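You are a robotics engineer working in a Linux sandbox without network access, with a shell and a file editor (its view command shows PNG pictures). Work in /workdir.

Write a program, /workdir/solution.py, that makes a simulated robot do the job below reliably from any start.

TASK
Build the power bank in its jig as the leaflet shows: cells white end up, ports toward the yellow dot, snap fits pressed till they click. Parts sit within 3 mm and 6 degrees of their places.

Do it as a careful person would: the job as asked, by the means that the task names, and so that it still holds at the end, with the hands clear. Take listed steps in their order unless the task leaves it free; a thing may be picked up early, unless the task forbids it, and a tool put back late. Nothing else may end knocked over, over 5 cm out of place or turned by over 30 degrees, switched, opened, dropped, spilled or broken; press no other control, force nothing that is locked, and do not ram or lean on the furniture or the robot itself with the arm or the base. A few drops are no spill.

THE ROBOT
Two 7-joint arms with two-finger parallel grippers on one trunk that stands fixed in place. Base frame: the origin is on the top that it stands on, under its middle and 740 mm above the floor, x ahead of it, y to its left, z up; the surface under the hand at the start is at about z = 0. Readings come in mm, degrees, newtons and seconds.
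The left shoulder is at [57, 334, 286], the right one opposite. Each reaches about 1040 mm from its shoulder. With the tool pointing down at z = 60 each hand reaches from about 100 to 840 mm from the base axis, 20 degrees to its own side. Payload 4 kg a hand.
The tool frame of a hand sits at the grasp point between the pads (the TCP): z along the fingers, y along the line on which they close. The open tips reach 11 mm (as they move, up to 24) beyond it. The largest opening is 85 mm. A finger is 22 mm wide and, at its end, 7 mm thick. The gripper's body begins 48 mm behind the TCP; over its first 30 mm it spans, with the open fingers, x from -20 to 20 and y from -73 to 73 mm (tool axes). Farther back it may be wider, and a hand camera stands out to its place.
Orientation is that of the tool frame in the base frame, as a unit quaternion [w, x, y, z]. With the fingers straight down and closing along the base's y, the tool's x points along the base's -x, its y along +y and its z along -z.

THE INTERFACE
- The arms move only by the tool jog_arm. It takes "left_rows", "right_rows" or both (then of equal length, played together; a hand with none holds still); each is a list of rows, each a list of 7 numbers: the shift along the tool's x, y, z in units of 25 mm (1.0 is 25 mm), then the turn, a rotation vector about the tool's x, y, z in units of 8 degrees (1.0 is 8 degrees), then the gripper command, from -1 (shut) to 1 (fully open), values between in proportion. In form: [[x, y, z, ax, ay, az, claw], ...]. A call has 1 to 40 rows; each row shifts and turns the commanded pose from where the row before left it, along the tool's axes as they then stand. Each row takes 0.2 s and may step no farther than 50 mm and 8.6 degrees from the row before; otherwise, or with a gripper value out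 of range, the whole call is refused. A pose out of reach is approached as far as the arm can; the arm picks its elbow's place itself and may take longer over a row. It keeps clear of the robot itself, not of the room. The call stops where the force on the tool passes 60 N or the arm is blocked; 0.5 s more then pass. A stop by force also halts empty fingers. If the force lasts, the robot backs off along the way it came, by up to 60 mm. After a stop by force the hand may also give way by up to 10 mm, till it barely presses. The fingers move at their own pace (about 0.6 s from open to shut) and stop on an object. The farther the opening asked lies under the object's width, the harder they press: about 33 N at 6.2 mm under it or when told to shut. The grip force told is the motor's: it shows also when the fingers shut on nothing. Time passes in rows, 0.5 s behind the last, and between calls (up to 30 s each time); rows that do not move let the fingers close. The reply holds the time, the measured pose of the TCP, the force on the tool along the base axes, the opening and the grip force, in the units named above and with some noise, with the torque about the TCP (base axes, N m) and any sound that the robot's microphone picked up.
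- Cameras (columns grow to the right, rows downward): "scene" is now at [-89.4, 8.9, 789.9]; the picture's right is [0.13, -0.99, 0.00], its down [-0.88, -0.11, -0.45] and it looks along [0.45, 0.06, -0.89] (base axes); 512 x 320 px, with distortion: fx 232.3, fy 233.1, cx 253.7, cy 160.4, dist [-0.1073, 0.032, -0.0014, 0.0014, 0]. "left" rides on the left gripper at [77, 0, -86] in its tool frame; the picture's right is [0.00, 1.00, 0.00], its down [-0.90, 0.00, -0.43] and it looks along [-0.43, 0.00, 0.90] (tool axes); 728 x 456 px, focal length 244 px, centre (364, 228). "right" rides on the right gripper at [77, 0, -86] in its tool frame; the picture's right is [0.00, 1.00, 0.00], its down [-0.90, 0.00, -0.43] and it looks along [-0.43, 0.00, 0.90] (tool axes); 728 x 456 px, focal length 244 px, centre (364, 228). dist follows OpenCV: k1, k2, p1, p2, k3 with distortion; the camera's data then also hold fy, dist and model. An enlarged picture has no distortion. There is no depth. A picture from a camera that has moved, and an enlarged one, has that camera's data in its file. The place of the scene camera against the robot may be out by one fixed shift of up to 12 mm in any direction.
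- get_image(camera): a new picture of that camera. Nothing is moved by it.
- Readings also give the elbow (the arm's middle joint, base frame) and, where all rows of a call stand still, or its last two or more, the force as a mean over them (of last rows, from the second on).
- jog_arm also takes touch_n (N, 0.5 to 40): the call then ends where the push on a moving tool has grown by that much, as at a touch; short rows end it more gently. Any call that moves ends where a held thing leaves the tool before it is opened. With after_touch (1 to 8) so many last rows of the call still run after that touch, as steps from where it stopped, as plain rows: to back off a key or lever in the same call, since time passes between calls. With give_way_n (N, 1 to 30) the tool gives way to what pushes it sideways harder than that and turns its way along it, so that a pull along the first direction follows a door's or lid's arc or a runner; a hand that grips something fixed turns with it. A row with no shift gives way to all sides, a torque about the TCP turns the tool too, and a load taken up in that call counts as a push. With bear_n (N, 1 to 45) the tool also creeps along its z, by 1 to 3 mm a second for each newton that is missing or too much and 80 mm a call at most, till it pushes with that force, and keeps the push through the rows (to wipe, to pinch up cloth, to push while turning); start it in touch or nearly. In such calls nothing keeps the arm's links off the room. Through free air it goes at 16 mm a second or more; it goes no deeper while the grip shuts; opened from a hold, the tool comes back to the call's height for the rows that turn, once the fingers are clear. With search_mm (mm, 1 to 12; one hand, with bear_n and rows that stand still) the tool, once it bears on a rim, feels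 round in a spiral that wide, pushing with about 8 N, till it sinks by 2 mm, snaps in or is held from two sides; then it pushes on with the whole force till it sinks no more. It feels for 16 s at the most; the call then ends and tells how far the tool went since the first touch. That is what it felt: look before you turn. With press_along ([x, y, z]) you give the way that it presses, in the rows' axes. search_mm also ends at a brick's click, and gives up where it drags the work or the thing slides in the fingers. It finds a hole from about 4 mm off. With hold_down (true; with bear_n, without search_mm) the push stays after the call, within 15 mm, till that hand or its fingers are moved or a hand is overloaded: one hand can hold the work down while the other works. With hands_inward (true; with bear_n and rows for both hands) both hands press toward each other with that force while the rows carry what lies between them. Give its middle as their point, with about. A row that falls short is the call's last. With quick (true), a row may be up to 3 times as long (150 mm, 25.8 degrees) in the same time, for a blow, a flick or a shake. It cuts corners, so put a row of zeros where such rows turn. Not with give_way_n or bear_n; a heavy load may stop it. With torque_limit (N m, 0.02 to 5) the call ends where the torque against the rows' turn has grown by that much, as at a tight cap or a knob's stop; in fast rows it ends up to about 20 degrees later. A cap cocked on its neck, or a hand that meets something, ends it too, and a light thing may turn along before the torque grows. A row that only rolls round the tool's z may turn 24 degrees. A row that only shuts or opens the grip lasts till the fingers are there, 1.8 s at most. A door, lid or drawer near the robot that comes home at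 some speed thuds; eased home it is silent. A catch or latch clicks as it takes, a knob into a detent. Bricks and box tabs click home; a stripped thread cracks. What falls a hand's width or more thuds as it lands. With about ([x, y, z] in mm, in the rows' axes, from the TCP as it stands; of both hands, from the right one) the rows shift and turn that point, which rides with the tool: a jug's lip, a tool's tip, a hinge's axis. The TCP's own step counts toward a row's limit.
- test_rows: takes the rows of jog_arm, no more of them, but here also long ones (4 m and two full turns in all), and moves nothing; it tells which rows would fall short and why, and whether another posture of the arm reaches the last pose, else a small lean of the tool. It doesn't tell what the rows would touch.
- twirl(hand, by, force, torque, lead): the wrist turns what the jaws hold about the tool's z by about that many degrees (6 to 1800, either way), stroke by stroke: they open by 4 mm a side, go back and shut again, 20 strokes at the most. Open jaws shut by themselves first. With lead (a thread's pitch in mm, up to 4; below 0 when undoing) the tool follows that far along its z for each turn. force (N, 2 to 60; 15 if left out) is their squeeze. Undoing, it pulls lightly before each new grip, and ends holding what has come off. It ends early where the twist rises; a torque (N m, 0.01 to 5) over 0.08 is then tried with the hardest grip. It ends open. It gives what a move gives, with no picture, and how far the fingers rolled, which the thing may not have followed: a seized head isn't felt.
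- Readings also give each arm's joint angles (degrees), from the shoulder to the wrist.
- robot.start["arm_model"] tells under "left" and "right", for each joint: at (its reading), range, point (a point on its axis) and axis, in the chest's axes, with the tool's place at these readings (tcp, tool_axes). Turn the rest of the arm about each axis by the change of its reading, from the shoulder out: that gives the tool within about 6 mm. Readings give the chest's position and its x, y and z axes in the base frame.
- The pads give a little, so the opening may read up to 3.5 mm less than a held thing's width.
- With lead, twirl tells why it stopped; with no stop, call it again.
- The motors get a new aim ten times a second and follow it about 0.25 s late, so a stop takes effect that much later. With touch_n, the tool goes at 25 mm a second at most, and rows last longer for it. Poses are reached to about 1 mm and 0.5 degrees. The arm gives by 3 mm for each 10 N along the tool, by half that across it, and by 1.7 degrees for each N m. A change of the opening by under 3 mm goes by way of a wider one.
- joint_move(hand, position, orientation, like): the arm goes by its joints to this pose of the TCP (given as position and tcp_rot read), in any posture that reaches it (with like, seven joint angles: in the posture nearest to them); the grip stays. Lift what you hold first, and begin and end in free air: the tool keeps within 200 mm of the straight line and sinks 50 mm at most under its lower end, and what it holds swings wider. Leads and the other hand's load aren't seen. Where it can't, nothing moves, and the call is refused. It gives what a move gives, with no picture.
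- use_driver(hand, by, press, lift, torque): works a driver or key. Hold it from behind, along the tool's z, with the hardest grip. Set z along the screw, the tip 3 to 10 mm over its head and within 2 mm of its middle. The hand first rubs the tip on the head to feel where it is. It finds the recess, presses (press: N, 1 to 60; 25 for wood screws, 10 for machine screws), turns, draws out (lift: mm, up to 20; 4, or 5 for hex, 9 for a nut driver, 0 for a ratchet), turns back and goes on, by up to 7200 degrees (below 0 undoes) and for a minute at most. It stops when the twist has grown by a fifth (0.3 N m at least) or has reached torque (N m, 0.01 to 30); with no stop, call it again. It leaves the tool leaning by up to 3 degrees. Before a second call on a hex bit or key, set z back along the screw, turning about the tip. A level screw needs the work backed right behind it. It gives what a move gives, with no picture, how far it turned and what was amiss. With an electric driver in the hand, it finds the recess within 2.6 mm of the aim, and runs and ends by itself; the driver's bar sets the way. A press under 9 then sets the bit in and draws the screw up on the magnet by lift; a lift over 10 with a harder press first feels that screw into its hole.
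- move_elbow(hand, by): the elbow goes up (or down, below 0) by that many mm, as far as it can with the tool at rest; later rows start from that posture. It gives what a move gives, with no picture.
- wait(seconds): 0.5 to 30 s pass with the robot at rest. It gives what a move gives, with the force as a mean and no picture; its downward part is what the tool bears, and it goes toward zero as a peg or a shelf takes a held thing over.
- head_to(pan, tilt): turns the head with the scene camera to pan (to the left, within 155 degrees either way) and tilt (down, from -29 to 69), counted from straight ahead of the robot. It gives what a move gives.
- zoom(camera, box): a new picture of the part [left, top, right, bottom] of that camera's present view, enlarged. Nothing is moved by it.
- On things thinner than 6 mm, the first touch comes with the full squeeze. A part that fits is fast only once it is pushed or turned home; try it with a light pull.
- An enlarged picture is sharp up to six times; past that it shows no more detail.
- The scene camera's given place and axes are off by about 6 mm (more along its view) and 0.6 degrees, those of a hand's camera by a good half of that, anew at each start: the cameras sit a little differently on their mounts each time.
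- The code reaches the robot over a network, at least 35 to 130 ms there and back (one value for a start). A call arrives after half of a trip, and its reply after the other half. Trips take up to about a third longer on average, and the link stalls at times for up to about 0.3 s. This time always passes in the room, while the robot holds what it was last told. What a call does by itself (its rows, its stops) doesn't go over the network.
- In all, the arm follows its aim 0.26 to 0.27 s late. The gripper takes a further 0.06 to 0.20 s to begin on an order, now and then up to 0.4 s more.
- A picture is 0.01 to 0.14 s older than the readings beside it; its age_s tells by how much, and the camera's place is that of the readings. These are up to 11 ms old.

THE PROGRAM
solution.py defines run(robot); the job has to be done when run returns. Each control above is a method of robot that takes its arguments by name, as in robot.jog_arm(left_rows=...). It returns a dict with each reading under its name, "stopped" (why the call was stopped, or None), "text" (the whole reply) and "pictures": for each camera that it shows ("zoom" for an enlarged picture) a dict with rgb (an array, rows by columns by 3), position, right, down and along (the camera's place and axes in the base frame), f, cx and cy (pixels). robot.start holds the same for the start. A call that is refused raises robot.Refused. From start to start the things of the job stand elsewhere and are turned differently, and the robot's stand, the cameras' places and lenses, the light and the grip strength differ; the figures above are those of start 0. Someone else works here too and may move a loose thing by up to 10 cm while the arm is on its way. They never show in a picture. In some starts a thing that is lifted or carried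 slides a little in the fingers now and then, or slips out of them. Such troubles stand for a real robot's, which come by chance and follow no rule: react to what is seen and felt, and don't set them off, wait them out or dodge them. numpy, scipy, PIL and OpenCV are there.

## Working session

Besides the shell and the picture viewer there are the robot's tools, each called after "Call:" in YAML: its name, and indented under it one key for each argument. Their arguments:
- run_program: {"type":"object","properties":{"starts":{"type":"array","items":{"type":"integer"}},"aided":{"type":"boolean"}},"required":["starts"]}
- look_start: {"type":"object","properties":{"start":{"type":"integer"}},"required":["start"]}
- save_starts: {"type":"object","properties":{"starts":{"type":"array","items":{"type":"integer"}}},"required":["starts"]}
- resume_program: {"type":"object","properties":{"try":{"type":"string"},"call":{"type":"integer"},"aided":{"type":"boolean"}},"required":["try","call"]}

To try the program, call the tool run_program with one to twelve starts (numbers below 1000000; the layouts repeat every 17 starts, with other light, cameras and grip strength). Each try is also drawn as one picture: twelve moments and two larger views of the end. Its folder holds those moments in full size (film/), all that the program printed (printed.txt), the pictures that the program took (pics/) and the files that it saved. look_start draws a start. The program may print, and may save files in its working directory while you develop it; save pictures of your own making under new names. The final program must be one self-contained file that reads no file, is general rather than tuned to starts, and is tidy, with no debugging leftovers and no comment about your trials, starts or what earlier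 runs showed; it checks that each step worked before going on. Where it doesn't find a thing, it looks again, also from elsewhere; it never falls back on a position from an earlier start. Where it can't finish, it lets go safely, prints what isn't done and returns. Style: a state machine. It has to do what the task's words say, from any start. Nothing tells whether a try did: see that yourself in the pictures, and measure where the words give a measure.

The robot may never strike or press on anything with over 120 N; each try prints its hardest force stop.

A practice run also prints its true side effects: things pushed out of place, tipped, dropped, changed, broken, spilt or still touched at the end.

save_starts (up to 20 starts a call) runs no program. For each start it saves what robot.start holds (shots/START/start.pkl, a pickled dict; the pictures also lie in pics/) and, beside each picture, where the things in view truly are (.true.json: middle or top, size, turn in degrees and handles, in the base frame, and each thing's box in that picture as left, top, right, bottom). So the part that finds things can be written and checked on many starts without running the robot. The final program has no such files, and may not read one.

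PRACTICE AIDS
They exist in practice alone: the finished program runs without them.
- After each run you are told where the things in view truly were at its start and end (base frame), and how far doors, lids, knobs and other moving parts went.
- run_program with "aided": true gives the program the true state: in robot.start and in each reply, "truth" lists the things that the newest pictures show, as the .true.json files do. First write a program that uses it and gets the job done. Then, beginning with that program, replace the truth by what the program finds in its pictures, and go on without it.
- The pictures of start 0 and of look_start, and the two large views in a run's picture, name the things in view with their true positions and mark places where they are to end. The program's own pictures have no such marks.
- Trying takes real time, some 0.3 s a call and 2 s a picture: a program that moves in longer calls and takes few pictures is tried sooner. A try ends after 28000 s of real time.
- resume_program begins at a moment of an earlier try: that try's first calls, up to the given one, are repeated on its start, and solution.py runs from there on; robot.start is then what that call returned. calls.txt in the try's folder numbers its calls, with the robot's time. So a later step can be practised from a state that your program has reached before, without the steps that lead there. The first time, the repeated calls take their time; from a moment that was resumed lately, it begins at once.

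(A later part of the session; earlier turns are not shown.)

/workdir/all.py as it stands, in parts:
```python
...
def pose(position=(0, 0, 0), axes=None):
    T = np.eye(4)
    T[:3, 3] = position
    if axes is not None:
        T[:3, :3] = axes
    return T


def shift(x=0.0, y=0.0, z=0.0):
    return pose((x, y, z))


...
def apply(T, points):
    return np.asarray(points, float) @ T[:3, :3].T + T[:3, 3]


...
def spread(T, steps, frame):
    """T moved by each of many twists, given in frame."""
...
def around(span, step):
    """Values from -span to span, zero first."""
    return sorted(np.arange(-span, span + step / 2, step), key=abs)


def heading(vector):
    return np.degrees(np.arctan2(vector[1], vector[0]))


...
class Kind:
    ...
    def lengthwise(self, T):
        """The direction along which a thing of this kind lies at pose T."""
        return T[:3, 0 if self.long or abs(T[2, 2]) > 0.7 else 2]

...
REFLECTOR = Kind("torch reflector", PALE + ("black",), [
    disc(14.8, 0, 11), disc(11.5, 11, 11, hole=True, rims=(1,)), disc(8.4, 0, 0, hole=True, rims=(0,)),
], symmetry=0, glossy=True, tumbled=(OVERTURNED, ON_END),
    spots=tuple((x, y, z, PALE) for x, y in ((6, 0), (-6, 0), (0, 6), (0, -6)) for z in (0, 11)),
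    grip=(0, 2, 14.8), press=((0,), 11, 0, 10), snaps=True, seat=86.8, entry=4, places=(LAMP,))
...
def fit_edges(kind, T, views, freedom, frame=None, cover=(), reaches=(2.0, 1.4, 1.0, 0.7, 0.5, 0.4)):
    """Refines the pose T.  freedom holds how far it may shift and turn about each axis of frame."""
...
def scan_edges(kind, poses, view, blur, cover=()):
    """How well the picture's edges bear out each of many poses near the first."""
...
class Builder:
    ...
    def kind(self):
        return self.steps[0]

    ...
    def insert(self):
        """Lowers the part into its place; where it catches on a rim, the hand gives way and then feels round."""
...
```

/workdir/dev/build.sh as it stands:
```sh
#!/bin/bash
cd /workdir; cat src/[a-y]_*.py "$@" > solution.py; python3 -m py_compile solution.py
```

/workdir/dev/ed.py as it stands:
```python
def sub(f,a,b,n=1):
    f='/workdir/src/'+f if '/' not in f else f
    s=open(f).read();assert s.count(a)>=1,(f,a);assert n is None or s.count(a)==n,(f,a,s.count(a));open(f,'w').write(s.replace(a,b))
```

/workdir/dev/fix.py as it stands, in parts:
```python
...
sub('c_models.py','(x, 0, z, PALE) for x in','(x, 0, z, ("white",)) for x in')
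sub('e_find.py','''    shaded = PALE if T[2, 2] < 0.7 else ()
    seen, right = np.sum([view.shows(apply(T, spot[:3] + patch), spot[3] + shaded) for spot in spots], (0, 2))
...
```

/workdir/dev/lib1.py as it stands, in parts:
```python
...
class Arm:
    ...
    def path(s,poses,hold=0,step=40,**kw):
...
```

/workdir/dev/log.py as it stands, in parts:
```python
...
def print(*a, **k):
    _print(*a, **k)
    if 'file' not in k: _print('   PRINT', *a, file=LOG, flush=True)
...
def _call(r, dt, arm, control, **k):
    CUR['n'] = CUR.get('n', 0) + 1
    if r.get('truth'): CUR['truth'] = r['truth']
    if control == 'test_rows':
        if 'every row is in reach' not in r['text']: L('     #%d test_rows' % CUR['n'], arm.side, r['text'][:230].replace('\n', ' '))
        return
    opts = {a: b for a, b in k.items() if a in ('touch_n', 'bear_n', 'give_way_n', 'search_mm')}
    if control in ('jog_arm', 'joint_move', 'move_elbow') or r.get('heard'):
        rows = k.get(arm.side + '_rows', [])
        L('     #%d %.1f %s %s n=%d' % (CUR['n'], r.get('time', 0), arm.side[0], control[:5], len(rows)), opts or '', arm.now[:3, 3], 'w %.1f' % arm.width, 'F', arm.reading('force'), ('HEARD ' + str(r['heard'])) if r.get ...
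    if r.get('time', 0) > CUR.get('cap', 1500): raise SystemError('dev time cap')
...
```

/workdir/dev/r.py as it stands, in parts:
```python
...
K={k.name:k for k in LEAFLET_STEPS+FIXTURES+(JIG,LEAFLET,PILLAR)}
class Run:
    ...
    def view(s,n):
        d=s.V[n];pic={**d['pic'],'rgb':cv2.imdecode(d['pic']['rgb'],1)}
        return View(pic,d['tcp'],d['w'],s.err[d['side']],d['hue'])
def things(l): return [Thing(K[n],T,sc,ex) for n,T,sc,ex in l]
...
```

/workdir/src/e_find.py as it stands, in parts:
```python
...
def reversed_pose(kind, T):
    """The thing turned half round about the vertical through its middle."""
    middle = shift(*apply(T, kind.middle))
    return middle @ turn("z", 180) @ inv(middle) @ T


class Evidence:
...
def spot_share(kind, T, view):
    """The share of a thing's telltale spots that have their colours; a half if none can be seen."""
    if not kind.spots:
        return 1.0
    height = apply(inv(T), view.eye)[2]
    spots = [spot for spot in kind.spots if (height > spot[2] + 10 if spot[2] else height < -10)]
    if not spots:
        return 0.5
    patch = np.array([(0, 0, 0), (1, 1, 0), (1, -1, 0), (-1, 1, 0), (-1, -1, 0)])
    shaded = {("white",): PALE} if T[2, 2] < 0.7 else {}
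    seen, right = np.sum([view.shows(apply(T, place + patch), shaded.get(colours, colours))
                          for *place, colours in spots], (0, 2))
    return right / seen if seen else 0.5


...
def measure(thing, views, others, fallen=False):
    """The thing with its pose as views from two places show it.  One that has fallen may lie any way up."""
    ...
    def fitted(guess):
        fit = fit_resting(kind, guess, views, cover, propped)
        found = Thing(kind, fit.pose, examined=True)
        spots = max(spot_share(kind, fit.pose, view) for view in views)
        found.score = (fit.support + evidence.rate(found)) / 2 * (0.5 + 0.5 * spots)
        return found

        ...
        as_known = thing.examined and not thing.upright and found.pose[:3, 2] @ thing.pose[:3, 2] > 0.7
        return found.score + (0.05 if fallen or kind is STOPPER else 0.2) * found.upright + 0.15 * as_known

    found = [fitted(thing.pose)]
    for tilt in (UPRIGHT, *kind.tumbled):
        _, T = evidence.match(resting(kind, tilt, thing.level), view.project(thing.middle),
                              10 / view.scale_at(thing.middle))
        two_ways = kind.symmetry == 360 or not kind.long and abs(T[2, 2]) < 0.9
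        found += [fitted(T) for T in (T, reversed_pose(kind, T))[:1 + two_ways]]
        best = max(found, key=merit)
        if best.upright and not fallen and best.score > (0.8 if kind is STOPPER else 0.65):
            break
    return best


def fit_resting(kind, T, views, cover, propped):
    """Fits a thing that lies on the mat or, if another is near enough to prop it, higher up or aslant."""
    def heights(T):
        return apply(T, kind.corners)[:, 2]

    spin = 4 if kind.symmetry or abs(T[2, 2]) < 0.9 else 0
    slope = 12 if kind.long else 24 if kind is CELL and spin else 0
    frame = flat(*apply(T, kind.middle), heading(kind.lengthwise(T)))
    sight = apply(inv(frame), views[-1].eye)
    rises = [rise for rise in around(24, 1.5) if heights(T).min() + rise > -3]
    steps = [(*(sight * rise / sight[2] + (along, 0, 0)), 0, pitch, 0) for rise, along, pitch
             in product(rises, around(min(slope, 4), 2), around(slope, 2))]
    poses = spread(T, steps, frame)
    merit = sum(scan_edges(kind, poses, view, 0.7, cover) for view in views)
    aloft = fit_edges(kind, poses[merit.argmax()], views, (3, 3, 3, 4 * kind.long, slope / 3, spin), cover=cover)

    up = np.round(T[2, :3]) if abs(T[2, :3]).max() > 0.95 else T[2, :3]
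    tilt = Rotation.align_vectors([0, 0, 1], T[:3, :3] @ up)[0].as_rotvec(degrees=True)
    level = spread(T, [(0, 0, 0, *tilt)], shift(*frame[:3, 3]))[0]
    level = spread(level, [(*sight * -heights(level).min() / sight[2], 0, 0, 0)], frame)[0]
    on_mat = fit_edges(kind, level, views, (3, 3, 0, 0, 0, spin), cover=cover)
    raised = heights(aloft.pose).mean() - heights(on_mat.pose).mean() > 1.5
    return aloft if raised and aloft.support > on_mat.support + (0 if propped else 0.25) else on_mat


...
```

View /tmp/m.png

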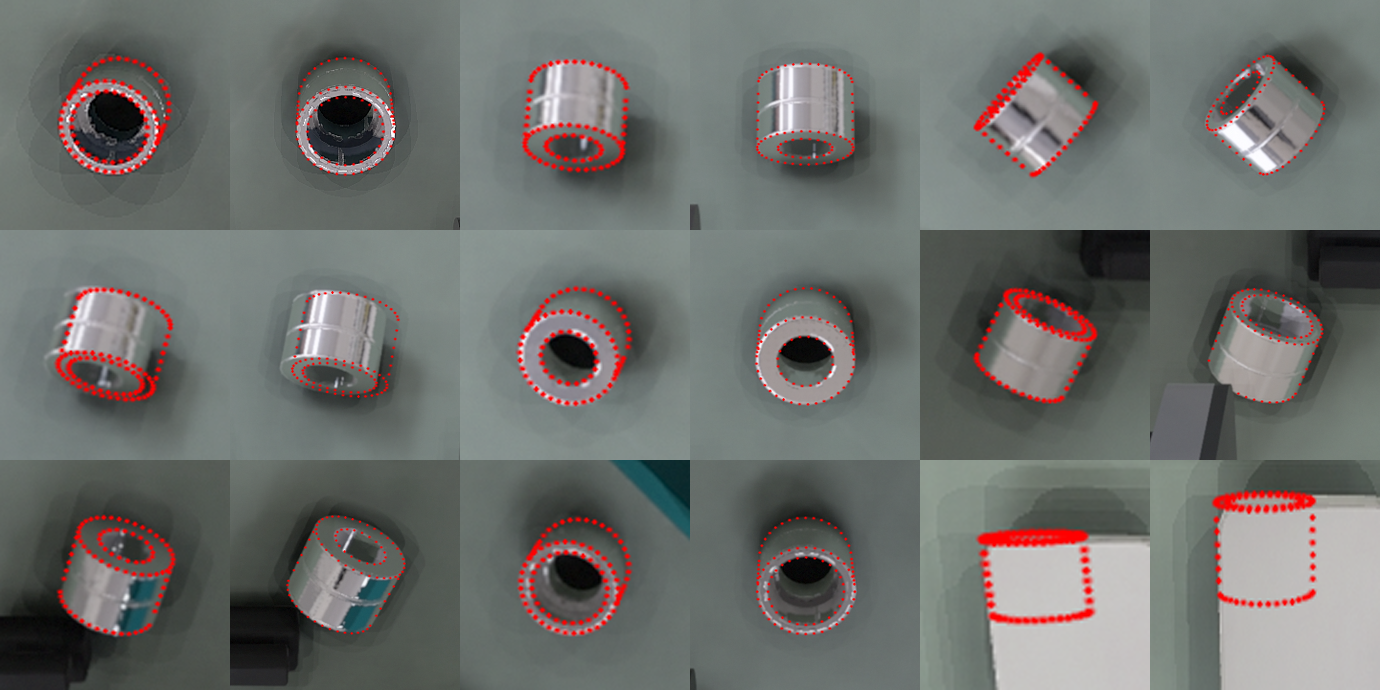

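```bash
cd /workdir/dev; cat > x0.py <<'E'
from ed import sub
sub('e_find.py','''    if not spots:
        return 0.5
''','''    if kind is REFLECTOR and abs(T[2, 2]) < 0.7:      # on its side, its ends mirror the mat
        return 0.7
    if not spots:
        return 0.5
''')
sub('e_find.py','''        found += [fitted(T) for T in (T, reversed_pose(kind, T))[:1 + two_ways]]
''','''        found += [fitted(T) for T in (T, reversed_pose(kind, T))[:1 + two_ways]]
        if two_ways and kind.small and fallen:
            found.append(fitted(fit_any_heading(kind, T, views, cover)))
''')
sub('e_find.py','''def fit_resting(''','''def fit_any_heading(kind, T, views, cover):
    """The pose near T, turned any way about the vertical, that the edges bear out best."""
    middle, fits = shift(*apply(T, kind.middle)), []
    for yaw in range(0, 360, 15):
        poses = spread(T, [(x, y, 0, 0, 0, yaw) for x, y in product(around(5, 1), repeat=2)], middle)
        merit = sum(scan_edges(kind, poses, view, 0.6, cover) for view in views)
        fits += [fit_edges(kind, guess, views, (3, 3, 0, 0, 0, 4), cover=cover) for guess in poses[[0, merit.argmax()]]]
    return max(fits, key=attrgetter("support")).pose


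def fit_resting(''')
E
python3 x0.py; cat > x.py <<'E'
from r import *
import time
def th(t): return '%s %s yaw %.1f tilt %.1f lvl %.1f s %.2f' % (t.kind.name[-8:], t.middle.round(1), heading(t.kind.lengthwise(t.pose)), np.degrees(np.arccos(np.clip(t.pose[2, 2], -1, 1))), t.level, t.score)
for f in sorted(glob.glob('/workdir/runs/023*')):
    try: R=Run(os.path.basename(f))
    except Exception as e: continue
    for k,c in enumerate(R.C):
        if c[0]=='measure' and K[c[2][0][0]].small and (c[5] or 'refl' in c[2][0][0]):
            t=things(c[2])[0];vs=[R.view(n) for n in c[1]]
            tr=sorted([x for x in R.V[c[1][-1]].get('truth') or [] if t.kind.name.split()[-1] in x['name'] and 'stand' not in x['name']],key=lambda x:np.linalg.norm(x['centre']-t.middle))[:1]
            t0=time.time();r=measure(t,vs,things(c[3]),True)
            print(f[-2:],k,th(things(c[4])[0]),'|',th(r)[9:],[(x['centre'],x.get('tilt'),x.get('yaw')) for x in tr],'%.1f'%(time.time()-t0))
E
timeout 570 python3 x.py
```

```text
53 72 eflector [ 705.1 -194.4    5.5] yaw 0.0 tilt 0.0 lvl 0.0 s 0.23 | [ 705.1 -194.4    5.5] yaw 0.0 tilt 0.0 lvl 0.0 s 0.23 [] 3.1
53 82 eflector [ 67.7 -88.    5.5] yaw 0.0 tilt 0.0 lvl 0.0 s 0.63 | [ 67.7 -88.    5.5] yaw 0.0 tilt 0.0 lvl 0.0 s 0.63 [([68.0, -88.0, 6.0], 0, -144.0)] 3.2
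54 44 eflector [462.5  58.4   5.5] yaw 0.0 tilt 0.0 lvl 0.0 s 0.69 | [462.5  58.4   5.5] yaw 0.0 tilt 0.0 lvl 0.0 s 0.69 [([462.0, 59.0, 6.0], 0, 6.0)] 5.1
54 46 eflector [462.6  59.5   5.5] yaw 0.0 tilt 0.0 lvl 0.0 s 0.74 | [462.6  59.5   5.5] yaw 0.0 tilt 0.0 lvl 0.0 s 0.74 [([462.0, 59.0, 6.0], 0, 6.0)] 5.2
54 48 eflector [464.1 -74.4   7.4] yaw 90.2 tilt 90.0 lvl 0.0 s 0.34 | [464.1 -72.4   7.4] yaw 90.5 tilt 90.0 lvl 0.0 s 0.61 [([464.0, -73.0, 7.0], 90, 0.0)] 3.3
54 51 eflector [465.  -72.7   7.4] yaw 100.0 tilt 90.0 lvl 0.0 s 0.54 | [464.6 -72.6   7.4] yaw -90.0 tilt 90.0 lvl 0.0 s 0.64 [([464.0, -73.0, 7.0], 90, 0.0)] 3.4
54 53 eflector [464.1 -72.6   7.4] yaw 94.1 tilt 90.0 lvl 0.0 s 0.53 | [464.2 -72.7   7.4] yaw 90.7 tilt 90.0 lvl 0.0 s 0.60 [([464.0, -73.0, 7.0], 90, 0.0)] 4.1
54 55 eflector [ 489.8 -120.6    5.5] yaw 0.0 tilt 0.0 lvl 0.0 s 0.61 | [ 490.  -120.4    5.5] yaw 0.0 tilt 180.0 lvl 0.0 s 0.73 [([490.0, -121.0, 6.0], 180, 13.0)] 3.4
54 57 eflector [378.7  88.7 105.2] yaw 0.0 tilt 0.0 lvl 99.7 s 0.60 | [379.1  90.4 105.2] yaw 0.0 tilt 180.0 lvl 99.7 s 0.84 [([379.0, 90.0, 104.0], 180, 59.0)] 4.0
54 58 eflector [379.8  91.2 107.3] yaw 89.9 tilt 0.0 lvl 101.8 s 0.71 | [379.5  90.4 105.5] yaw 0.0 tilt 180.0 lvl 100.0 s 0.85 [([379.0, 89.0, 104.0], 180, 59.0)] 3.4
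54 59 eflector [379.1  89.3 104.4] yaw 89.9 tilt 0.0 lvl 98.9 s 0.71 | [379.1  89.6 105. ] yaw 0.0 tilt 180.0 lvl 99.5 s 0.84 [([379.0, 89.0, 104.0], 180, 59.0)] 3.4
62 17 eflector [ 470.9 -313.3    5.5] yaw 0.0 tilt 0.0 lvl 0.0 s 0.69 | [ 470.9 -313.3    5.5] yaw 0.0 tilt 0.0 lvl 0.0 s 0.69 [([471.0, -312.0, 6.0], 0, -150.0)] 4.4
62 24 eflector [464.5  24.9   5.5] yaw 0.0 tilt 180.0 lvl 0.0 s 0.15 | [455.1  44.    7.4] yaw 144.0 tilt 90.0 lvl 0.0 s 0.17 [([544.0, -490.0, 7.0], 90, -160.0)] 0.8
62 59  stopper [ 546.  -469.7    7. ] yaw 39.8 tilt 180.0 lvl 0.0 s 0.89 | [ 546.  -469.7    7. ] yaw 39.8 tilt 180.0 lvl 0.0 s 0.89 [([546.0, -469.0, 7.0], 180, -141.0)] 7.6
62 61  stopper [ 545.6 -469.7    7. ] yaw 40.5 tilt 180.0 lvl 0.0 s 0.86 | [ 545.6 -469.7    7. ] yaw 40.5 tilt 180.0 lvl 0.0 s 0.86 [([546.0, -469.0, 7.0], 180, -141.0)] 7.9
62 63  stopper [ 545.4 -468.9    7. ] yaw 39.8 tilt 180.0 lvl 0.0 s 0.92 | [ 545.4 -468.9    7. ] yaw 39.8 tilt 180.0 lvl 0.0 s 0.92 [([546.0, -469.0, 7.0], 180, -141.0)] 7.5
62 64 eflector [ 545.2 -491.     5.5] yaw 0.0 tilt 0.0 lvl 0.0 s 0.45 | [ 544.  -489.9    7.4] yaw 109.8 tilt 90.0 lvl 0.0 s 0.62 [([544.0, -490.0, 7.0], 90, -160.0)] 4.1
62 66  stopper [ 546.  -470.1    7. ] yaw 39.4 tilt 180.0 lvl 0.0 s 0.89 | [ 546.  -470.1    7. ] yaw 39.4 tilt 180.0 lvl 0.0 s 0.89 [([546.0, -469.0, 7.0], 180, -141.0)] 7.3
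62 67 eflector [ 544.1 -489.5    5.5] yaw 0.0 tilt 0.0 lvl 0.0 s 0.36 | [ 544.8 -491.3    7.4] yaw 109.5 tilt 90.0 lvl 0.0 s 0.55 [([544.0, -490.0, 7.0], 90, -160.0)] 4.4
62 69  stopper [ 490.8 -575.4    7. ] yaw 90.1 tilt 180.0 lvl 0.0 s 0.91 | [ 490.8 -575.4    7. ] yaw 90.1 tilt 180.0 lvl 0.0 s 0.91 [([490.0, -575.0, 7.0], 180, -90.0)] 7.4
62 71  stopper [ 390.9 -624.6    4.6] yaw -148.4 tilt 90.0 lvl 0.0 s 0.84 | [ 390.9 -624.6    4.6] yaw -148.4 tilt 90.0 lvl 0.0 s 0.84 [([391.0, -624.0, 5.0], 90, -59.0)] 9.1
62 73  stopper [ 390.6 -625.5    4.6] yaw -147.5 tilt 90.0 lvl 0.0 s 0.77 | [ 390.6 -625.5    4.6] yaw -147.5 tilt 90.0 lvl 0.0 s 0.77 [([391.0, -624.0, 5.0], 90, -59.0)] 7.9
62 75  stopper [ 441.8 -623.9    4.5] yaw 179.3 tilt 90.0 lvl 0.0 s 0.92 | [ 441.8 -623.9    4.5] yaw 179.7 tilt 90.0 lvl 0.0 s 0.92 [([441.0, -624.0, 5.0], 90, -90.0)] 10.5
```

```bash
cd /workdir; python3 - <<'E'
import sys; sys.path.insert(0,'dev')
from ed import sub
sub('/workdir/dev/log.py',"if len(rows) > 6 and not opts or control == 'move_elbow' else ''","if control == 'move_elbow' or r['stopped'] and not opts else ''")
E
dev/build.sh dev/log.py
```

```text
(no output)
```

Call:
run_program:
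  starts: [70,78,71,77,80,75,68,69]
  aided: true

```text
start 70: the program ran to its end; ended at 1300 s after 702 calls; force stops 0; side effects: none; picture: runs/025_start70/film.png
truly, at the start (base frame, mm): purple cell middle [479.0, 370.0, 33.0], turned -18.0 degrees; purple cell middle [153.0, 346.0, 33.0], turned 128.0 degrees; purple cell middle [505.0, 331.0, 33.0], turned -26.0 degrees; purple cell middle [410.0, 289.0, 37.0], turned 69.0 degrees; purple cell middle [277.0, 250.0, 33.0], turned 50.0 degrees; purple cell middle [270.0, 47.0, 33.0], turned 61.0 degrees; red cell holder middle [236.0, 424.0, 9.0], turned -26.0 degrees; white bottom cap middle [149.0, 228.0, 7.0], turned 153.0 degrees; black cell holder middle [221.0, 112.0, 13.0], turned 17.0 degrees; charge board middle [316.0, -179.0, 7.0], turned -106.0 degrees; teal sleeve middle [398.0, -128.0, 46.0], turned -111.0 degrees; white top cap middle [332.0, -305.0, 5.0], turned 134.0 degrees; yellow torch lens middle [451.0, -35.0, 5.0], turned 47.0 degrees; dust stopper middle [382.0, 13.0, 5.0], turned -100.0 degrees; power bank leaflet middle [584.0, 80.0, 133.0], turned -90.0 degrees
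truly, at the end (base frame, mm): purple cell middle [330.0, 49.0, 60.0], turned -86.0 degrees; purple cell middle [330.0, 131.0, 60.0], turned -142.0 degrees; purple cell middle [330.0, 69.0, 60.0], turned -26.0 degrees; purple cell middle [330.0, 90.0, 60.0], turned 2.0 degrees; purple cell middle [330.0, 111.0, 60.0], turned 49.0 degrees; purple cell middle [329.0, 28.0, 60.0], turned 61.0 degrees; red cell holder middle [330.0, 80.0, 92.0], turned -91.0 degrees; white bottom cap middle [330.0, 80.0, 19.0], turned -90.0 degrees; black cell holder middle [330.0, 80.0, 35.0], turned 89.0 degrees; charge board middle [330.0, 80.0, 104.0], turned -90.0 degrees; teal sleeve middle [540.0, 425.0, 46.0], turned 0.0 degrees; white top cap middle [332.0, -305.0, 5.0], turned 134.0 degrees; yellow torch lens middle [451.0, -35.0, 5.0], turned 47.0 degrees; dust stopper middle [382.0, 13.0, 5.0], turned -100.0 degrees; board holder leaflet middle [379.0, 900.0, 133.0], turned -90.0 degrees; jaw block middle [140.0, 717.0, 9.0], turned -84.0 degrees
INSERT: the cell stops 6.9 mm short of its seat
The torch reflector is not where it was seen.
Not built in: torch reflector, sleeve, top cap, torch lens, button, dust stopper, dust stopper.

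start 78: the program ran to its end; ended at 1329 s after 802 calls; force stops 0; side effects: none; picture: runs/025_start78/film.png
truly, at the start (base frame, mm): purple cell middle [445.0, 245.0, 33.0], turned -130.0 degrees; purple cell middle [348.0, 35.0, 33.0], turned 136.0 degrees; purple cell middle [400.0, -27.0, 33.0], turned -146.0 degrees; purple cell middle [406.0, 44.0, 33.0], turned -80.0 degrees; purple cell middle [434.0, -204.0, 33.0], turned 137.0 degrees; purple cell middle [484.0, -215.0, 33.0], turned 21.0 degrees; red cell holder middle [216.0, 21.0, 9.0], turned 91.0 degrees; white bottom cap middle [162.0, -151.0, 7.0], turned -96.0 degrees; black cell holder middle [295.0, 219.0, 13.0], turned 96.0 degrees; charge board middle [356.0, -353.0, 7.0], turned -96.0 degrees; torch reflector middle [221.0, -294.0, 6.0], turned 52.0 degrees; teal sleeve middle [523.0, -459.0, 46.0], turned -57.0 degrees; white top cap middle [370.0, -534.0, 5.0], turned 86.0 degrees; orange button middle [487.0, -134.0, 5.0], turned -80.0 degrees; yellow torch lens middle [270.0, -277.0, 5.0], turned -5.0 degrees; dust stopper middle [209.0, -190.0, 7.0], turned 111.0 degrees
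truly, at the end (base frame, mm): purple cell middle [380.0, -160.0, 60.0], turned 162.0 degrees; purple cell middle [380.0, -201.0, 60.0], turned 114.0 degrees; purple cell middle [380.0, -180.0, 60.0], turned -168.0 degrees; purple cell middle [380.0, -221.0, 60.0], turned -125.0 degrees; purple cell middle [380.0, -119.0, 60.0], turned -133.0 degrees; purple cell middle [380.0, -139.0, 60.0], turned 88.0 degrees; red cell holder middle [380.0, -170.0, 92.0], turned 90.0 degrees; white bottom cap middle [380.0, -170.0, 19.0], turned -90.0 degrees; black cell holder middle [380.0, -170.0, 35.0], turned 90.0 degrees; charge board middle [380.0, -170.0, 104.0], turned -90.0 degrees; torch reflector middle [380.0, -210.0, 104.0], turned 141.0 degrees; teal sleeve middle [380.0, -170.0, 65.0], turned 90.0 degrees; white top cap middle [380.0, -170.0, 115.0], turned -90.0 degrees; orange button middle [380.0, -178.0, 120.0], turned -35.0 degrees; yellow torch lens middle [380.0, -210.0, 120.0], turned -6.0 degrees; dust stopper middle [380.0, -128.0, 121.0], turned 90.0 degrees
CHOOSE: joint_move was refused: it found no way there; nothing moved
CHOOSE: joint_move was refused: it found no way there; nothing moved
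CHOOSE: joint_move was refused: it found no way there; nothing moved
DETOUR: joint_move was refused: it found no way there; nothing moved
The power bank is built.

start 71: the program ran to its end; ended at 1293 s after 639 calls; force stops 0; side effects: pb bung1 is still touched; picture: runs/025_start71/film.png
truly, at the start (base frame, mm): purple cell middle [578.0, 460.0, 33.0], turned 108.0 degrees; purple cell middle [460.0, 404.0, 37.0], turned -37.0 degrees; purple cell middle [460.0, 372.0, 37.0], turned 16.0 degrees; purple cell middle [460.0, 339.0, 37.0], turned 69.0 degrees; purple cell middle [109.0, 162.0, 33.0], turned -82.0 degrees; purple cell middle [315.0, 180.0, 33.0], turned 83.0 degrees; red cell holder middle [296.0, 444.0, 9.0], turned 118.0 degrees; white bottom cap middle [173.0, 220.0, 7.0], turned -80.0 degrees; black cell holder middle [474.0, 144.0, 13.0], turned 129.0 degrees; charge board middle [195.0, -55.0, 13.0], turned -164.0 degrees; torch reflector middle [462.0, 59.0, 6.0], turned 6.0 degrees; teal sleeve middle [196.0, 62.0, 46.0], turned -135.0 degrees; white top cap middle [339.0, -227.0, 5.0], turned 92.0 degrees; orange button middle [285.0, 144.0, 5.0], turned 165.0 degrees; yellow torch lens middle [405.0, -109.0, 5.0], turned -124.0 degrees; dust stopper middle [456.0, -2.0, 7.0], turned -83.0 degrees
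truly, at the end (base frame, mm): purple cell middle [380.0, 79.0, 60.0], turned 18.0 degrees; purple cell middle [380.0, 181.0, 60.0], turned -127.0 degrees; purple cell middle [380.0, 161.0, 60.0], turned 16.0 degrees; purple cell middle [380.0, 141.0, 60.0], turned 69.0 degrees; purple cell middle [380.0, 99.0, 60.0], turned 38.0 degrees; red cell holder middle [380.0, 130.0, 92.0], turned 90.0 degrees; white bottom cap middle [380.0, 130.0, 19.0], turned -90.0 degrees; black cell holder middle [380.0, 130.0, 35.0], turned 90.0 degrees; torch reflector middle [380.0, 90.0, 104.0], turned -38.0 degrees; teal sleeve middle [380.0, 130.0, 65.0], turned -90.0 degrees; white top cap middle [380.0, 130.0, 115.0], turned -90.0 degrees; yellow torch lens middle [380.0, 90.0, 120.0], turned -147.0 degrees; dust stopper middle [380.0, 172.0, 121.0], turned -90.0 degrees; dust stopper middle [555.0, 264.0, 319.0], turned -146.0 degrees; power bank leaflet middle [634.0, 130.0, 133.0], turned -90.0 degrees; jaw block middle [190.0, 767.0, 9.0], turned -84.0 degrees
m cannot go on from here
DETOUR: the right arm cannot go on from here
DETOUR: the right arm cannot go on from here
DETOUR: joint_move was refused: it found no way there; nothing moved
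DETOUR: joint_move was refused: it found no way there; nothing moved
DETOUR: joint_move was refused: it found no way there; nothing moved
DETOUR: joint_move was refused: it found no way there; nothing moved
DETOUR: joint_move was refused: it found no way there; nothing moved
DETOUR: joint_move was refused: it found no way there; nothing moved
DETOUR: joint_move was refused: it found no way there; nothing moved
DETOUR: the right arm cannot go on from here
DETOUR: there is no free spot for the dust stopper
DETOUR: there is no free spot for the dust stopper
DETOUR: there is no free spot for the dust stopper
DETOUR: joint_move was refused: it found no way there; nothing moved
DETOUR: the right arm cannot go on from here
DETOUR: there is no free spot for the dust stopper
DETOUR: joint_move was refused: it found no way there; nothing moved
DETOUR: joint_move was refused: it found no way there; nothing moved
DETOUR: the right arm cannot go on from here
DETOUR: there is no free spot for the dust stopper
DETOUR: there is no free spot for the dust stopper
DETOUR: there is no free spot for the dust stopper
DETOUR: there is no free spot for the dust stopper
DETOUR: there is no free spot for the dust stopper
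DETOUR: there is no free spot for the dust stopper
DETOUR: there is no free spot for the dust stopper
DETOUR: there is no free spot for the dust stopper
DETOUR: there is no free spot for the dust stopper
DETOUR: there is no free spot for the dust stopper
DETOUR: there is no free spot for the dust stopper
DETOUR: there is no free spot for the dust stopper
DETOUR: there is no free spot for the dust stopper
DETOUR: there is no free spot for the dust stopper
DETOUR: there is no free spot for the dust stopper
DETOUR: there is no free spot for the dust stopper
DETOUR: there is no free spot for the dust stopper
DETOUR: there is no free spot for the dust stopper
DETOUR: there is no free spot for the dust stopper
DETOUR: there is no free spot for the dust stopper
DETOUR: there is no free spot for the dust stopper
DETOUR: there is no free spot for the dust stopper
DETOUR: there is no free spot for the dust stopper
DETOUR: there is no free spot for the dust stopper
DETOUR: there is no free spot for the dust stopper
WITHDRAW: there is no free spot for the dust stopper
Not built in: dust stopper.

start 77: the program ran to its end; ended at 1001 s after 653 calls; force stops 0; side effects: none; picture: runs/025_start77/film.png
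truly, at the start (base frame, mm): purple cell middle [520.0, 515.0, 33.0], turned 120.0 degrees; purple cell middle [401.0, 495.0, 33.0], turned -109.0 degrees; purple cell middle [323.0, 362.0, 33.0], turned 62.0 degrees; purple cell middle [460.0, 439.0, 37.0], turned 69.0 degrees; purple cell middle [320.0, 276.0, 33.0], turned -1.0 degrees; purple cell middle [311.0, 203.0, 33.0], turned 140.0 degrees; red cell holder middle [294.0, 602.0, 9.0], turned 134.0 degrees; white bottom cap middle [251.0, 373.0, 7.0], turned -109.0 degrees; black cell holder middle [456.0, 223.0, 13.0], turned -70.0 degrees; charge board middle [288.0, -178.0, 7.0], turned 80.0 degrees; torch reflector middle [333.0, -47.0, 6.0], turned -100.0 degrees; teal sleeve middle [430.0, 79.0, 46.0], turned -11.0 degrees; white top cap middle [169.0, 165.0, 5.0], turned -113.0 degrees; yellow torch lens middle [276.0, -89.0, 5.0], turned -136.0 degrees; dust stopper middle [461.0, 24.0, 7.0], turned -137.0 degrees; dust stopper middle [252.0, 199.0, 7.0], turned 26.0 degrees
truly, at the end (base frame, mm): purple cell middle [380.0, 178.0, 60.0], turned 30.0 degrees; purple cell middle [380.0, 200.0, 60.0], turned 161.0 degrees; purple cell middle [380.0, 281.0, 60.0], turned -6.0 degrees; purple cell middle [380.0, 220.0, 60.0], turned -21.0 degrees; purple cell middle [380.0, 261.0, 60.0], turned -65.0 degrees; purple cell middle [380.0, 240.0, 60.0], turned 95.0 degrees; red cell holder middle [380.0, 230.0, 92.0], turned 90.0 degrees; white bottom cap middle [380.0, 230.0, 19.0], turned -90.0 degrees; black cell holder middle [380.0, 230.0, 35.0], turned -90.0 degrees; charge board middle [380.0, 230.0, 104.0], turned -90.0 degrees; teal sleeve middle [380.0, 230.0, 65.0], turned -90.0 degrees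; white top cap middle [380.0, 230.0, 113.0], turned -90.0 degrees; orange button middle [380.0, 222.0, 118.0], turned 129.0 degrees; yellow torch lens middle [380.0, 190.0, 118.0], turned -113.0 degrees; dust stopper middle [380.0, 272.0, 119.0], turned -90.0 degrees; dust stopper middle [380.0, 250.0, 119.0], turned 90.0 degrees
TAKE: the fingers did not shut on the red cell holder
CARRY: stopped in row 1 (left hand): the held thing left the tool; the commanded pose is now the measured one
CARRY: stopped (left hand): the held thing left the tool; the commanded pose is now the measured one
The power bank is built.

start 80: the program ran to its end; ended at 1002 s after 662 calls; force stops 0; side effects: none; picture: runs/025_start80/film.png
truly, at the start (base frame, mm): purple cell middle [360.0, 337.0, 37.0], turned -90.0 degrees; purple cell middle [441.0, 309.0, 33.0], turned 130.0 degrees; purple cell middle [360.0, 272.0, 37.0], turned 16.0 degrees; purple cell middle [360.0, 239.0, 37.0], turned 69.0 degrees; purple cell middle [360.0, 206.0, 37.0], turned 122.0 degrees; purple cell middle [193.0, 83.0, 33.0], turned -88.0 degrees; red cell holder middle [20.0, 172.0, 9.0], turned -101.0 degrees; white bottom cap middle [228.0, 293.0, 7.0], turned 107.0 degrees; black cell holder middle [142.0, 235.0, 13.0], turned 102.0 degrees; charge board middle [300.0, 32.0, 19.0], turned -2.0 degrees; torch reflector middle [158.0, -88.0, 6.0], turned -27.0 degrees; teal sleeve middle [401.0, 33.0, 46.0], turned 97.0 degrees; white top cap middle [334.0, -150.0, 5.0], turned 0.0 degrees; orange button middle [176.0, 17.0, 5.0], turned -62.0 degrees; yellow torch lens middle [114.0, 8.0, 5.0], turned 29.0 degrees; dust stopper middle [322.0, -303.0, 7.0],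 turned 9.0 degrees
truly, at the end (base frame, mm): purple cell middle [280.0, 40.0, 60.0], turned -158.0 degrees; purple cell middle [280.0, -1.0, 60.0], turned 63.0 degrees; purple cell middle [280.0, 61.0, 60.0], turned 16.0 degrees; purple cell middle [280.0, 81.0, 60.0], turned 24.0 degrees; purple cell middle [280.0, 19.0, 60.0], turned 99.0 degrees; white bottom cap middle [280.0, 30.0, 19.0], turned 90.0 degrees; charge board middle [280.0, 30.0, 104.0], turned -90.0 degrees; teal sleeve middle [280.0, 30.0, 65.0], turned 90.0 degrees; white top cap middle [280.0, 30.0, 114.0], turned -90.0 degrees; orange button middle [280.0, 22.0, 119.0], turned -62.0 degrees; yellow torch lens middle [280.0, -10.0, 120.0], turned 96.0 degrees; dust stopper middle [280.0, 50.0, 120.0], turned 90.0 degrees; dust stopper middle [280.0, 72.0, 120.0], turned 90.0 degrees; board holder leaflet middle [329.0, 850.0, 133.0], turned -90.0 degrees
The power bank is built.

start 75: the program ran to its end; ended at 1004 s after 607 calls; force stops 0; side effects: none; picture: runs/025_start75/film.png
truly, at the start (base frame, mm): purple cell middle [435.0, 290.0, 33.0], turned 176.0 degrees; purple cell middle [298.0, 242.0, 33.0], turned 72.0 degrees; purple cell middle [383.0, 136.0, 33.0], turned -162.0 degrees; purple cell middle [460.0, 139.0, 37.0], turned 69.0 degrees; purple cell middle [295.0, 125.0, 33.0], turned -133.0 degrees; purple cell middle [432.0, -29.0, 33.0], turned 95.0 degrees; red cell holder middle [247.0, -16.0, 9.0], turned -22.0 degrees; white bottom cap middle [155.0, 163.0, 7.0], turned -61.0 degrees; black cell holder middle [222.0, -113.0, 13.0], turned -13.0 degrees; charge board middle [240.0, -292.0, 10.0], turned 1.0 degrees; teal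 sleeve middle [460.0, -173.0, 46.0], turned -96.0 degrees; white top cap middle [466.0, -340.0, 5.0], turned -153.0 degrees; orange button middle [382.0, -191.0, 5.0], turned 81.0 degrees; dust stopper middle [368.0, -248.0, 7.0], turned -93.0 degrees; power bank leaflet middle [622.0, -59.0, 133.0], turned -91.0 degrees
truly, at the end (base frame, mm): purple cell middle [380.0, -39.0, 60.0], turned 108.0 degrees; purple cell middle [380.0, -19.0, 60.0], turned 27.0 degrees; purple cell middle [380.0, -80.0, 60.0], turned -139.0 degrees; purple cell middle [380.0, -60.0, 60.0], turned 24.0 degrees; purple cell middle [380.0, -101.0, 60.0], turned -133.0 degrees; purple cell middle [380.0, -121.0, 60.0], turned 117.0 degrees; red cell holder middle [380.0, -70.0, 92.0], turned -90.0 degrees; white bottom cap middle [380.0, -70.0, 19.0], turned -90.0 degrees; black cell holder middle [380.0, -70.0, 35.0], turned 90.0 degrees; charge board middle [380.0, -70.0, 104.0], turned -89.0 degrees; teal sleeve middle [380.0, -70.0, 65.0], turned -90.0 degrees; white top cap middle [380.0, -70.0, 115.0], turned -90.0 degrees; orange button middle [380.0, -78.0, 120.0], turned 126.0 degrees; yellow torch lens middle [380.0, -110.0, 120.0], turned -86.0 degrees; dust stopper middle [380.0, -50.0, 121.0], turned -90.0 degrees; dust stopper middle [380.0, -28.0, 121.0], turned -90.0 degrees
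The torch reflector is not where it was seen.
The torch reflector is not where it was seen.
The power bank is built.

start 68: the program ran to its end; ended at 1031 s after 616 calls; force stops 0; side effects: none; picture: runs/025_start68/film.png
truly, at the start (base frame, mm): purple cell middle [404.0, 247.0, 33.0], turned -111.0 degrees; purple cell middle [404.0, 328.0, 33.0], turned -48.0 degrees; purple cell middle [460.0, 272.0, 37.0], turned 16.0 degrees; purple cell middle [460.0, 239.0, 37.0], turned 69.0 degrees; purple cell middle [460.0, 206.0, 37.0], turned 122.0 degrees; purple cell middle [450.0, -8.0, 33.0], turned -141.0 degrees; red cell holder middle [523.0, 441.0, 9.0], turned -44.0 degrees; white bottom cap middle [138.0, 230.0, 7.0], turned -8.0 degrees; black cell holder middle [236.0, 77.0, 13.0], turned 146.0 degrees; charge board middle [175.0, -253.0, 7.0], turned -16.0 degrees; torch reflector middle [441.0, 110.0, 6.0], turned 176.0 degrees; teal sleeve middle [461.0, -252.0, 46.0], turned -103.0 degrees; white top cap middle [184.0, -63.0, 5.0], turned -120.0 degrees; orange button middle [309.0, -360.0, 5.0], turned 168.0 degrees; yellow torch lens middle [387.0, -353.0, 5.0], turned 113.0 degrees; dust stopper middle [383.0, -251.0, 7.0], turned -73.0 degrees
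truly, at the end (base frame, mm): purple cell middle [380.0, 60.0, 60.0], turned -179.0 degrees; purple cell middle [380.0, 40.0, 60.0], turned -115.0 degrees; purple cell middle [380.0, -1.0, 60.0], turned 16.0 degrees; purple cell middle [380.0, 81.0, 60.0], turned 2.0 degrees; purple cell middle [380.0, 20.0, 60.0], turned 122.0 degrees; purple cell middle [380.0, -21.0, 60.0], turned -119.0 degrees; red cell holder middle [380.0, 30.0, 92.0], turned -90.0 degrees; white bottom cap middle [380.0, 30.0, 19.0], turned 90.0 degrees; black cell holder middle [380.0, 30.0, 35.0], turned 90.0 degrees; charge board middle [380.0, 30.0, 104.0], turned -90.0 degrees; torch reflector middle [380.0, -10.0, 104.0], turned 86.0 degrees; teal sleeve middle [380.0, 30.0, 65.0], turned -90.0 degrees; white top cap middle [380.0, 30.0, 115.0], turned -90.0 degrees; orange button middle [380.0, 22.0, 120.0], turned -124.0 degrees; yellow torch lens middle [379.0, -10.0, 120.0], turned -180.0 degrees; dust stopper middle [380.0, 72.0, 121.0], turned -90.0 degrees
The dust stopper is not where it was seen.
The power bank is built.

start 69: the program ran to its end; ended at 1104 s after 661 calls; force stops 0; side effects: none; picture: runs/025_start69/film.png
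truly, at the start (base frame, mm): purple cell middle [253.0, 265.0, 33.0], turned -141.0 degrees; purple cell middle [552.0, 283.0, 33.0], turned -66.0 degrees; purple cell middle [460.0, 272.0, 37.0], turned 16.0 degrees; purple cell middle [308.0, 126.0, 33.0], turned 11.0 degrees; purple cell middle [460.0, 206.0, 37.0], turned 122.0 degrees; purple cell middle [434.0, 23.0, 33.0], turned -67.0 degrees; red cell holder middle [342.0, 217.0, 9.0], turned 85.0 degrees; white bottom cap middle [149.0, 133.0, 7.0], turned -28.0 degrees; black cell holder middle [421.0, 401.0, 13.0], turned 13.0 degrees; charge board middle [225.0, 21.0, 7.0], turned -15.0 degrees; torch reflector middle [275.0, -46.0, 6.0], turned -59.0 degrees; teal sleeve middle [498.0, -255.0, 46.0], turned 169.0 degrees; white top cap middle [185.0, -113.0, 5.0], turned 20.0 degrees; orange button middle [187.0, -54.0, 5.0], turned -87.0 degrees; yellow torch lens middle [365.0, -375.0, 5.0], turned 25.0 degrees; dust stopper middle [329.0, 9.0, 7.0], turned 44.0 degrees
truly, at the end (base frame, mm): purple cell middle [380.0, 40.0, 60.0], turned -66.0 degrees; purple cell middle [380.0, -1.0, 60.0], turned -29.0 degrees; purple cell middle [380.0, 20.0, 60.0], turned -12.0 degrees; purple cell middle [380.0, 61.0, 60.0], turned 122.0 degrees; purple cell middle [380.0, -21.0, 60.0], turned -111.0 degrees; red cell holder middle [380.0, 30.0, 92.0], turned 90.0 degrees; white bottom cap middle [380.0, 30.0, 19.0], turned -90.0 degrees; black cell holder middle [380.0, 30.0, 35.0], turned -90.0 degrees; charge board middle [380.0, 30.0, 104.0], turned -90.0 degrees; teal sleeve middle [380.0, 30.0, 65.0], turned -90.0 degrees; white top cap middle [380.0, 30.0, 113.0], turned -90.0 degrees; yellow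 torch lens middle [380.0, -10.0, 118.0], turned 93.0 degrees; dust stopper middle [380.0, 50.0, 119.0], turned 90.0 degrees; dust stopper middle [380.0, 72.0, 119.0], turned 90.0 degrees; board holder leaflet middle [429.0, 850.0, 133.0], turned -90.0 degrees
The bottom cap is not where it was seen.
INSERT: the cell stops 17.4 mm short of its seat
The power bank is built.
```

```bash
cd /workdir; grep -n "reflector" runs/025_start70/log.txt | grep -v "^[0-9]*:SEARCH\|^[0-9]*:CHOOSE" | cut -c1-200 | head -40; grep -n "grasp\|PRINT" runs/025_start70/log.txt | cut -c1-200
```

```text
114:      + torch reflector [105.6 -13.2   5.5] yaw 0.0 tilt 0.0 lvl 0.0 s 0.52 
473:      + torch reflector [ 699.2 -148.8    5.5] yaw 0.0 tilt 0.0 lvl 0.0 s 0.70
476:      - torch reflector [105.6 -13.2   5.5] yaw 0.0 tilt 0.0 lvl 0.0 s 0.52
571:   grasp right torch reflector [ 699.2 -148.8    5.5] yaw 0.0 tilt 0.0 lvl 0.0 s 0.70 tool [ 689.68 -158.29   26.53] yaw -135 lean 45 open 27 w 14.8 detours 0 cost 1196
572:EXAMINE torch reflector@7 t=732 real=997 cpu=155
577:   measure case 43 torch reflector [ 699.2 -148.8    5.5] yaw 0.0 tilt 0.0 lvl 0.0 s 0.70 -> torch reflector [ 702.3 -161.8    5.5] yaw 0.0 tilt 0.0 lvl 0.0 s 0.27 0.8s 
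578:   PRINT The torch reflector is not where it was seen.
582:      - torch reflector [ 699.2 -148.8    5.5] yaw 0.0 tilt 0.0 lvl 0.0 s 0.70
952:WITHDRAW torch reflector@7 t=1285 real=1602 cpu=248
955:   PRINT Not built in: torch reflector, sleeve, top cap, torch lens, button, dust stopper, dust stopper.
69:   grasp right bottom cap [146.6 228.9   7. ] yaw 153.0 tilt 0.0 lvl 0.0 s 0.97 tool [146.59 228.92  25.29] yaw -207 lean -0 open 40 w 28.0 detours 0 cost 68
77:   grasp right bottom cap [148.5 227.5   7. ] yaw 153.1 tilt 0.0 lvl 0.0 s 0.90 tool [148.52 227.48  25.29] yaw -207 lean -0 open 40 w 28.0 detours 0 cost 7
109:   grasp right black cell holder [221.7 112.   12.5] yaw 16.5 tilt 0.0 lvl 0.0 s 0.95 tool [221.69 112.03  27.11] yaw -164 lean -0 open 35 w 22.9 detours 0 cost 20
120:   grasp right black cell holder [221.5 112.4  12.5] yaw 16.9 tilt 0.0 lvl 0.0 s 0.84 tool [221.48 112.39  27.11] yaw -163 lean -0 open 35 w 22.9 detours 0 cost -18
146:   grasp right cell [269.   47.3  33. ] yaw 0.0 tilt 0.0 lvl 0.0 s 0.76 tool [269.05  47.33  54.34] yaw -90 lean -0 open 30 w 18.3 detours 0 cost -2
155:   grasp right cell [269.6  47.8  33. ] yaw 0.0 tilt 0.0 lvl 0.0 s 0.89 tool [269.59  47.78  54.34] yaw -90 lean -0 open 30 w 18.3 detours 0 cost -50
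190:   grasp left cell [478.4 370.   33. ] yaw 0.0 tilt 0.0 lvl 0.0 s 0.90 tool [478.43 370.05  54.33] yaw -202 lean -0 open 30 w 18.3 detours 0 cost 19
200:   grasp left cell [479.4 370.   33. ] yaw 0.0 tilt 0.0 lvl 0.0 s 0.91 tool [479.44 369.99  54.33] yaw -202 lean -0 open 30 w 18.3 detours 0 cost -47
228:   grasp left cell [504.9 331.1  33. ] yaw 0.0 tilt 0.0 lvl 0.0 s 0.84 tool [504.93 331.12  54.34] yaw 90 lean -0 open 30 w 18.3 detours 0 cost 2
236:   grasp left cell [504.5 330.7  33. ] yaw 0.0 tilt 0.0 lvl 0.0 s 0.96 tool [504.49 330.73  54.34] yaw 90 lean -0 open 30 w 18.3 detours 0 cost -45
263:   grasp left cell [407.6 288.   33. ] yaw 0.0 tilt 0.0 lvl 0.0 s 0.81 tool [407.64 288.03  54.33] yaw -202 lean -0 open 30 w 18.3 detours 0 cost 7
272:   grasp left cell [409.9 288.4  35.6] yaw 0.0 tilt 0.0 lvl 2.6 s 0.92 tool [409.91 288.4   56.98] yaw -202 lean -0 open 30 w 18.3 detours 0 cost -40
303:   grasp right cell [276.3 249.8  33. ] yaw 0.0 tilt 0.0 lvl 0.0 s 0.85 tool [276.26 249.78  54.34] yaw -90 lean -0 open 30 w 18.3 detours 0 cost 79
311:   grasp right cell [276.6 250.5  33. ] yaw 0.0 tilt 0.0 lvl 0.0 s 0.94 tool [276.65 250.54  54.34] yaw -90 lean -0 open 30 w 18.3 detours 0 cost 8
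344:   grasp left cell [152.9 346.4  33. ] yaw 0.0 tilt 0.0 lvl 0.0 s 0.77 tool [166.54 346.4   56.57] yaw -180 lean -30 open 30 w 18.3 detours 0 cost 135
352:   grasp left cell [153.4 345.8  33. ] yaw 0.0 tilt 0.0 lvl 0.0 s 0.80 tool [167.08 345.84  56.57] yaw -180 lean -30 open 30 w 18.3 detours 0 cost 68
380:   PRINT INSERT: the cell stops 6.9 mm short of its seat
409:   grasp left red cell holder [234.3 425.4   9.2] yaw 154.5 tilt 0.0 lvl 0.0 s 0.98 tool [240.16 422.63  28.37] yaw -206 lean -30 open 35 w 23.0 detours 0 cost 48
417:   grasp left red cell holder [236.  424.    9.2] yaw 153.6 tilt 0.0 lvl 0.0 s 0.89 tool [241.84 421.08  28.37] yaw -206 lean -30 open 35 w 23.0 detours 0 cost 14
453:   grasp left charge board [ 315.8 -178.7    6.5] yaw 73.5 tilt 0.0 lvl 0.0 s 0.87 tool [ 327.62 -138.74   30.29] yaw 74 lean 15 open 19 w 7.0 detours 0 cost 1172
469:   grasp left sleeve [ 398.1 -127.4   46. ] yaw 69.0 tilt 0.0 lvl 0.0 s 0.98 tool [ 398.14 -127.44   79.79] yaw 69 lean -0 open 40 w 28.0 detours 1 cost 12
481:   grasp left sleeve [ 397.4 -127.5   46. ] yaw 68.7 tilt 0.0 lvl 0.0 s 0.85 tool [ 397.42 -127.5    79.79] yaw 69 lean -0 open 40 w 28.0 detours 1 cost -20
521:   grasp left charge board [ 315.3 -179.2    6.5] yaw 74.2 tilt 0.0 lvl 0.0 s 0.93 tool [ 323.73 -149.34   28.27] yaw 74 lean -0 open 19 w 7.0 detours 0 cost 17
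532:   grasp left charge board [ 315.2 -179.1    6.5] yaw 74.2 tilt 0.0 lvl 0.0 s 0.93 tool [ 323.6  -149.3    28.27] yaw 74 lean -0 open 19 w 7.0 detours 0 cost -23
571:   grasp right torch reflector [ 699.2 -148.8    5.5] yaw 0.0 tilt 0.0 lvl 0.0 s 0.70 tool [ 689.68 -158.29   26.53] yaw -135 lean 45 open 27 w 14.8 detours 0 cost 1196
578:   PRINT The torch reflector is not where it was seen.
955:   PRINT Not built in: torch reflector, sleeve, top cap, torch lens, button, dust stopper, dust stopper.
```

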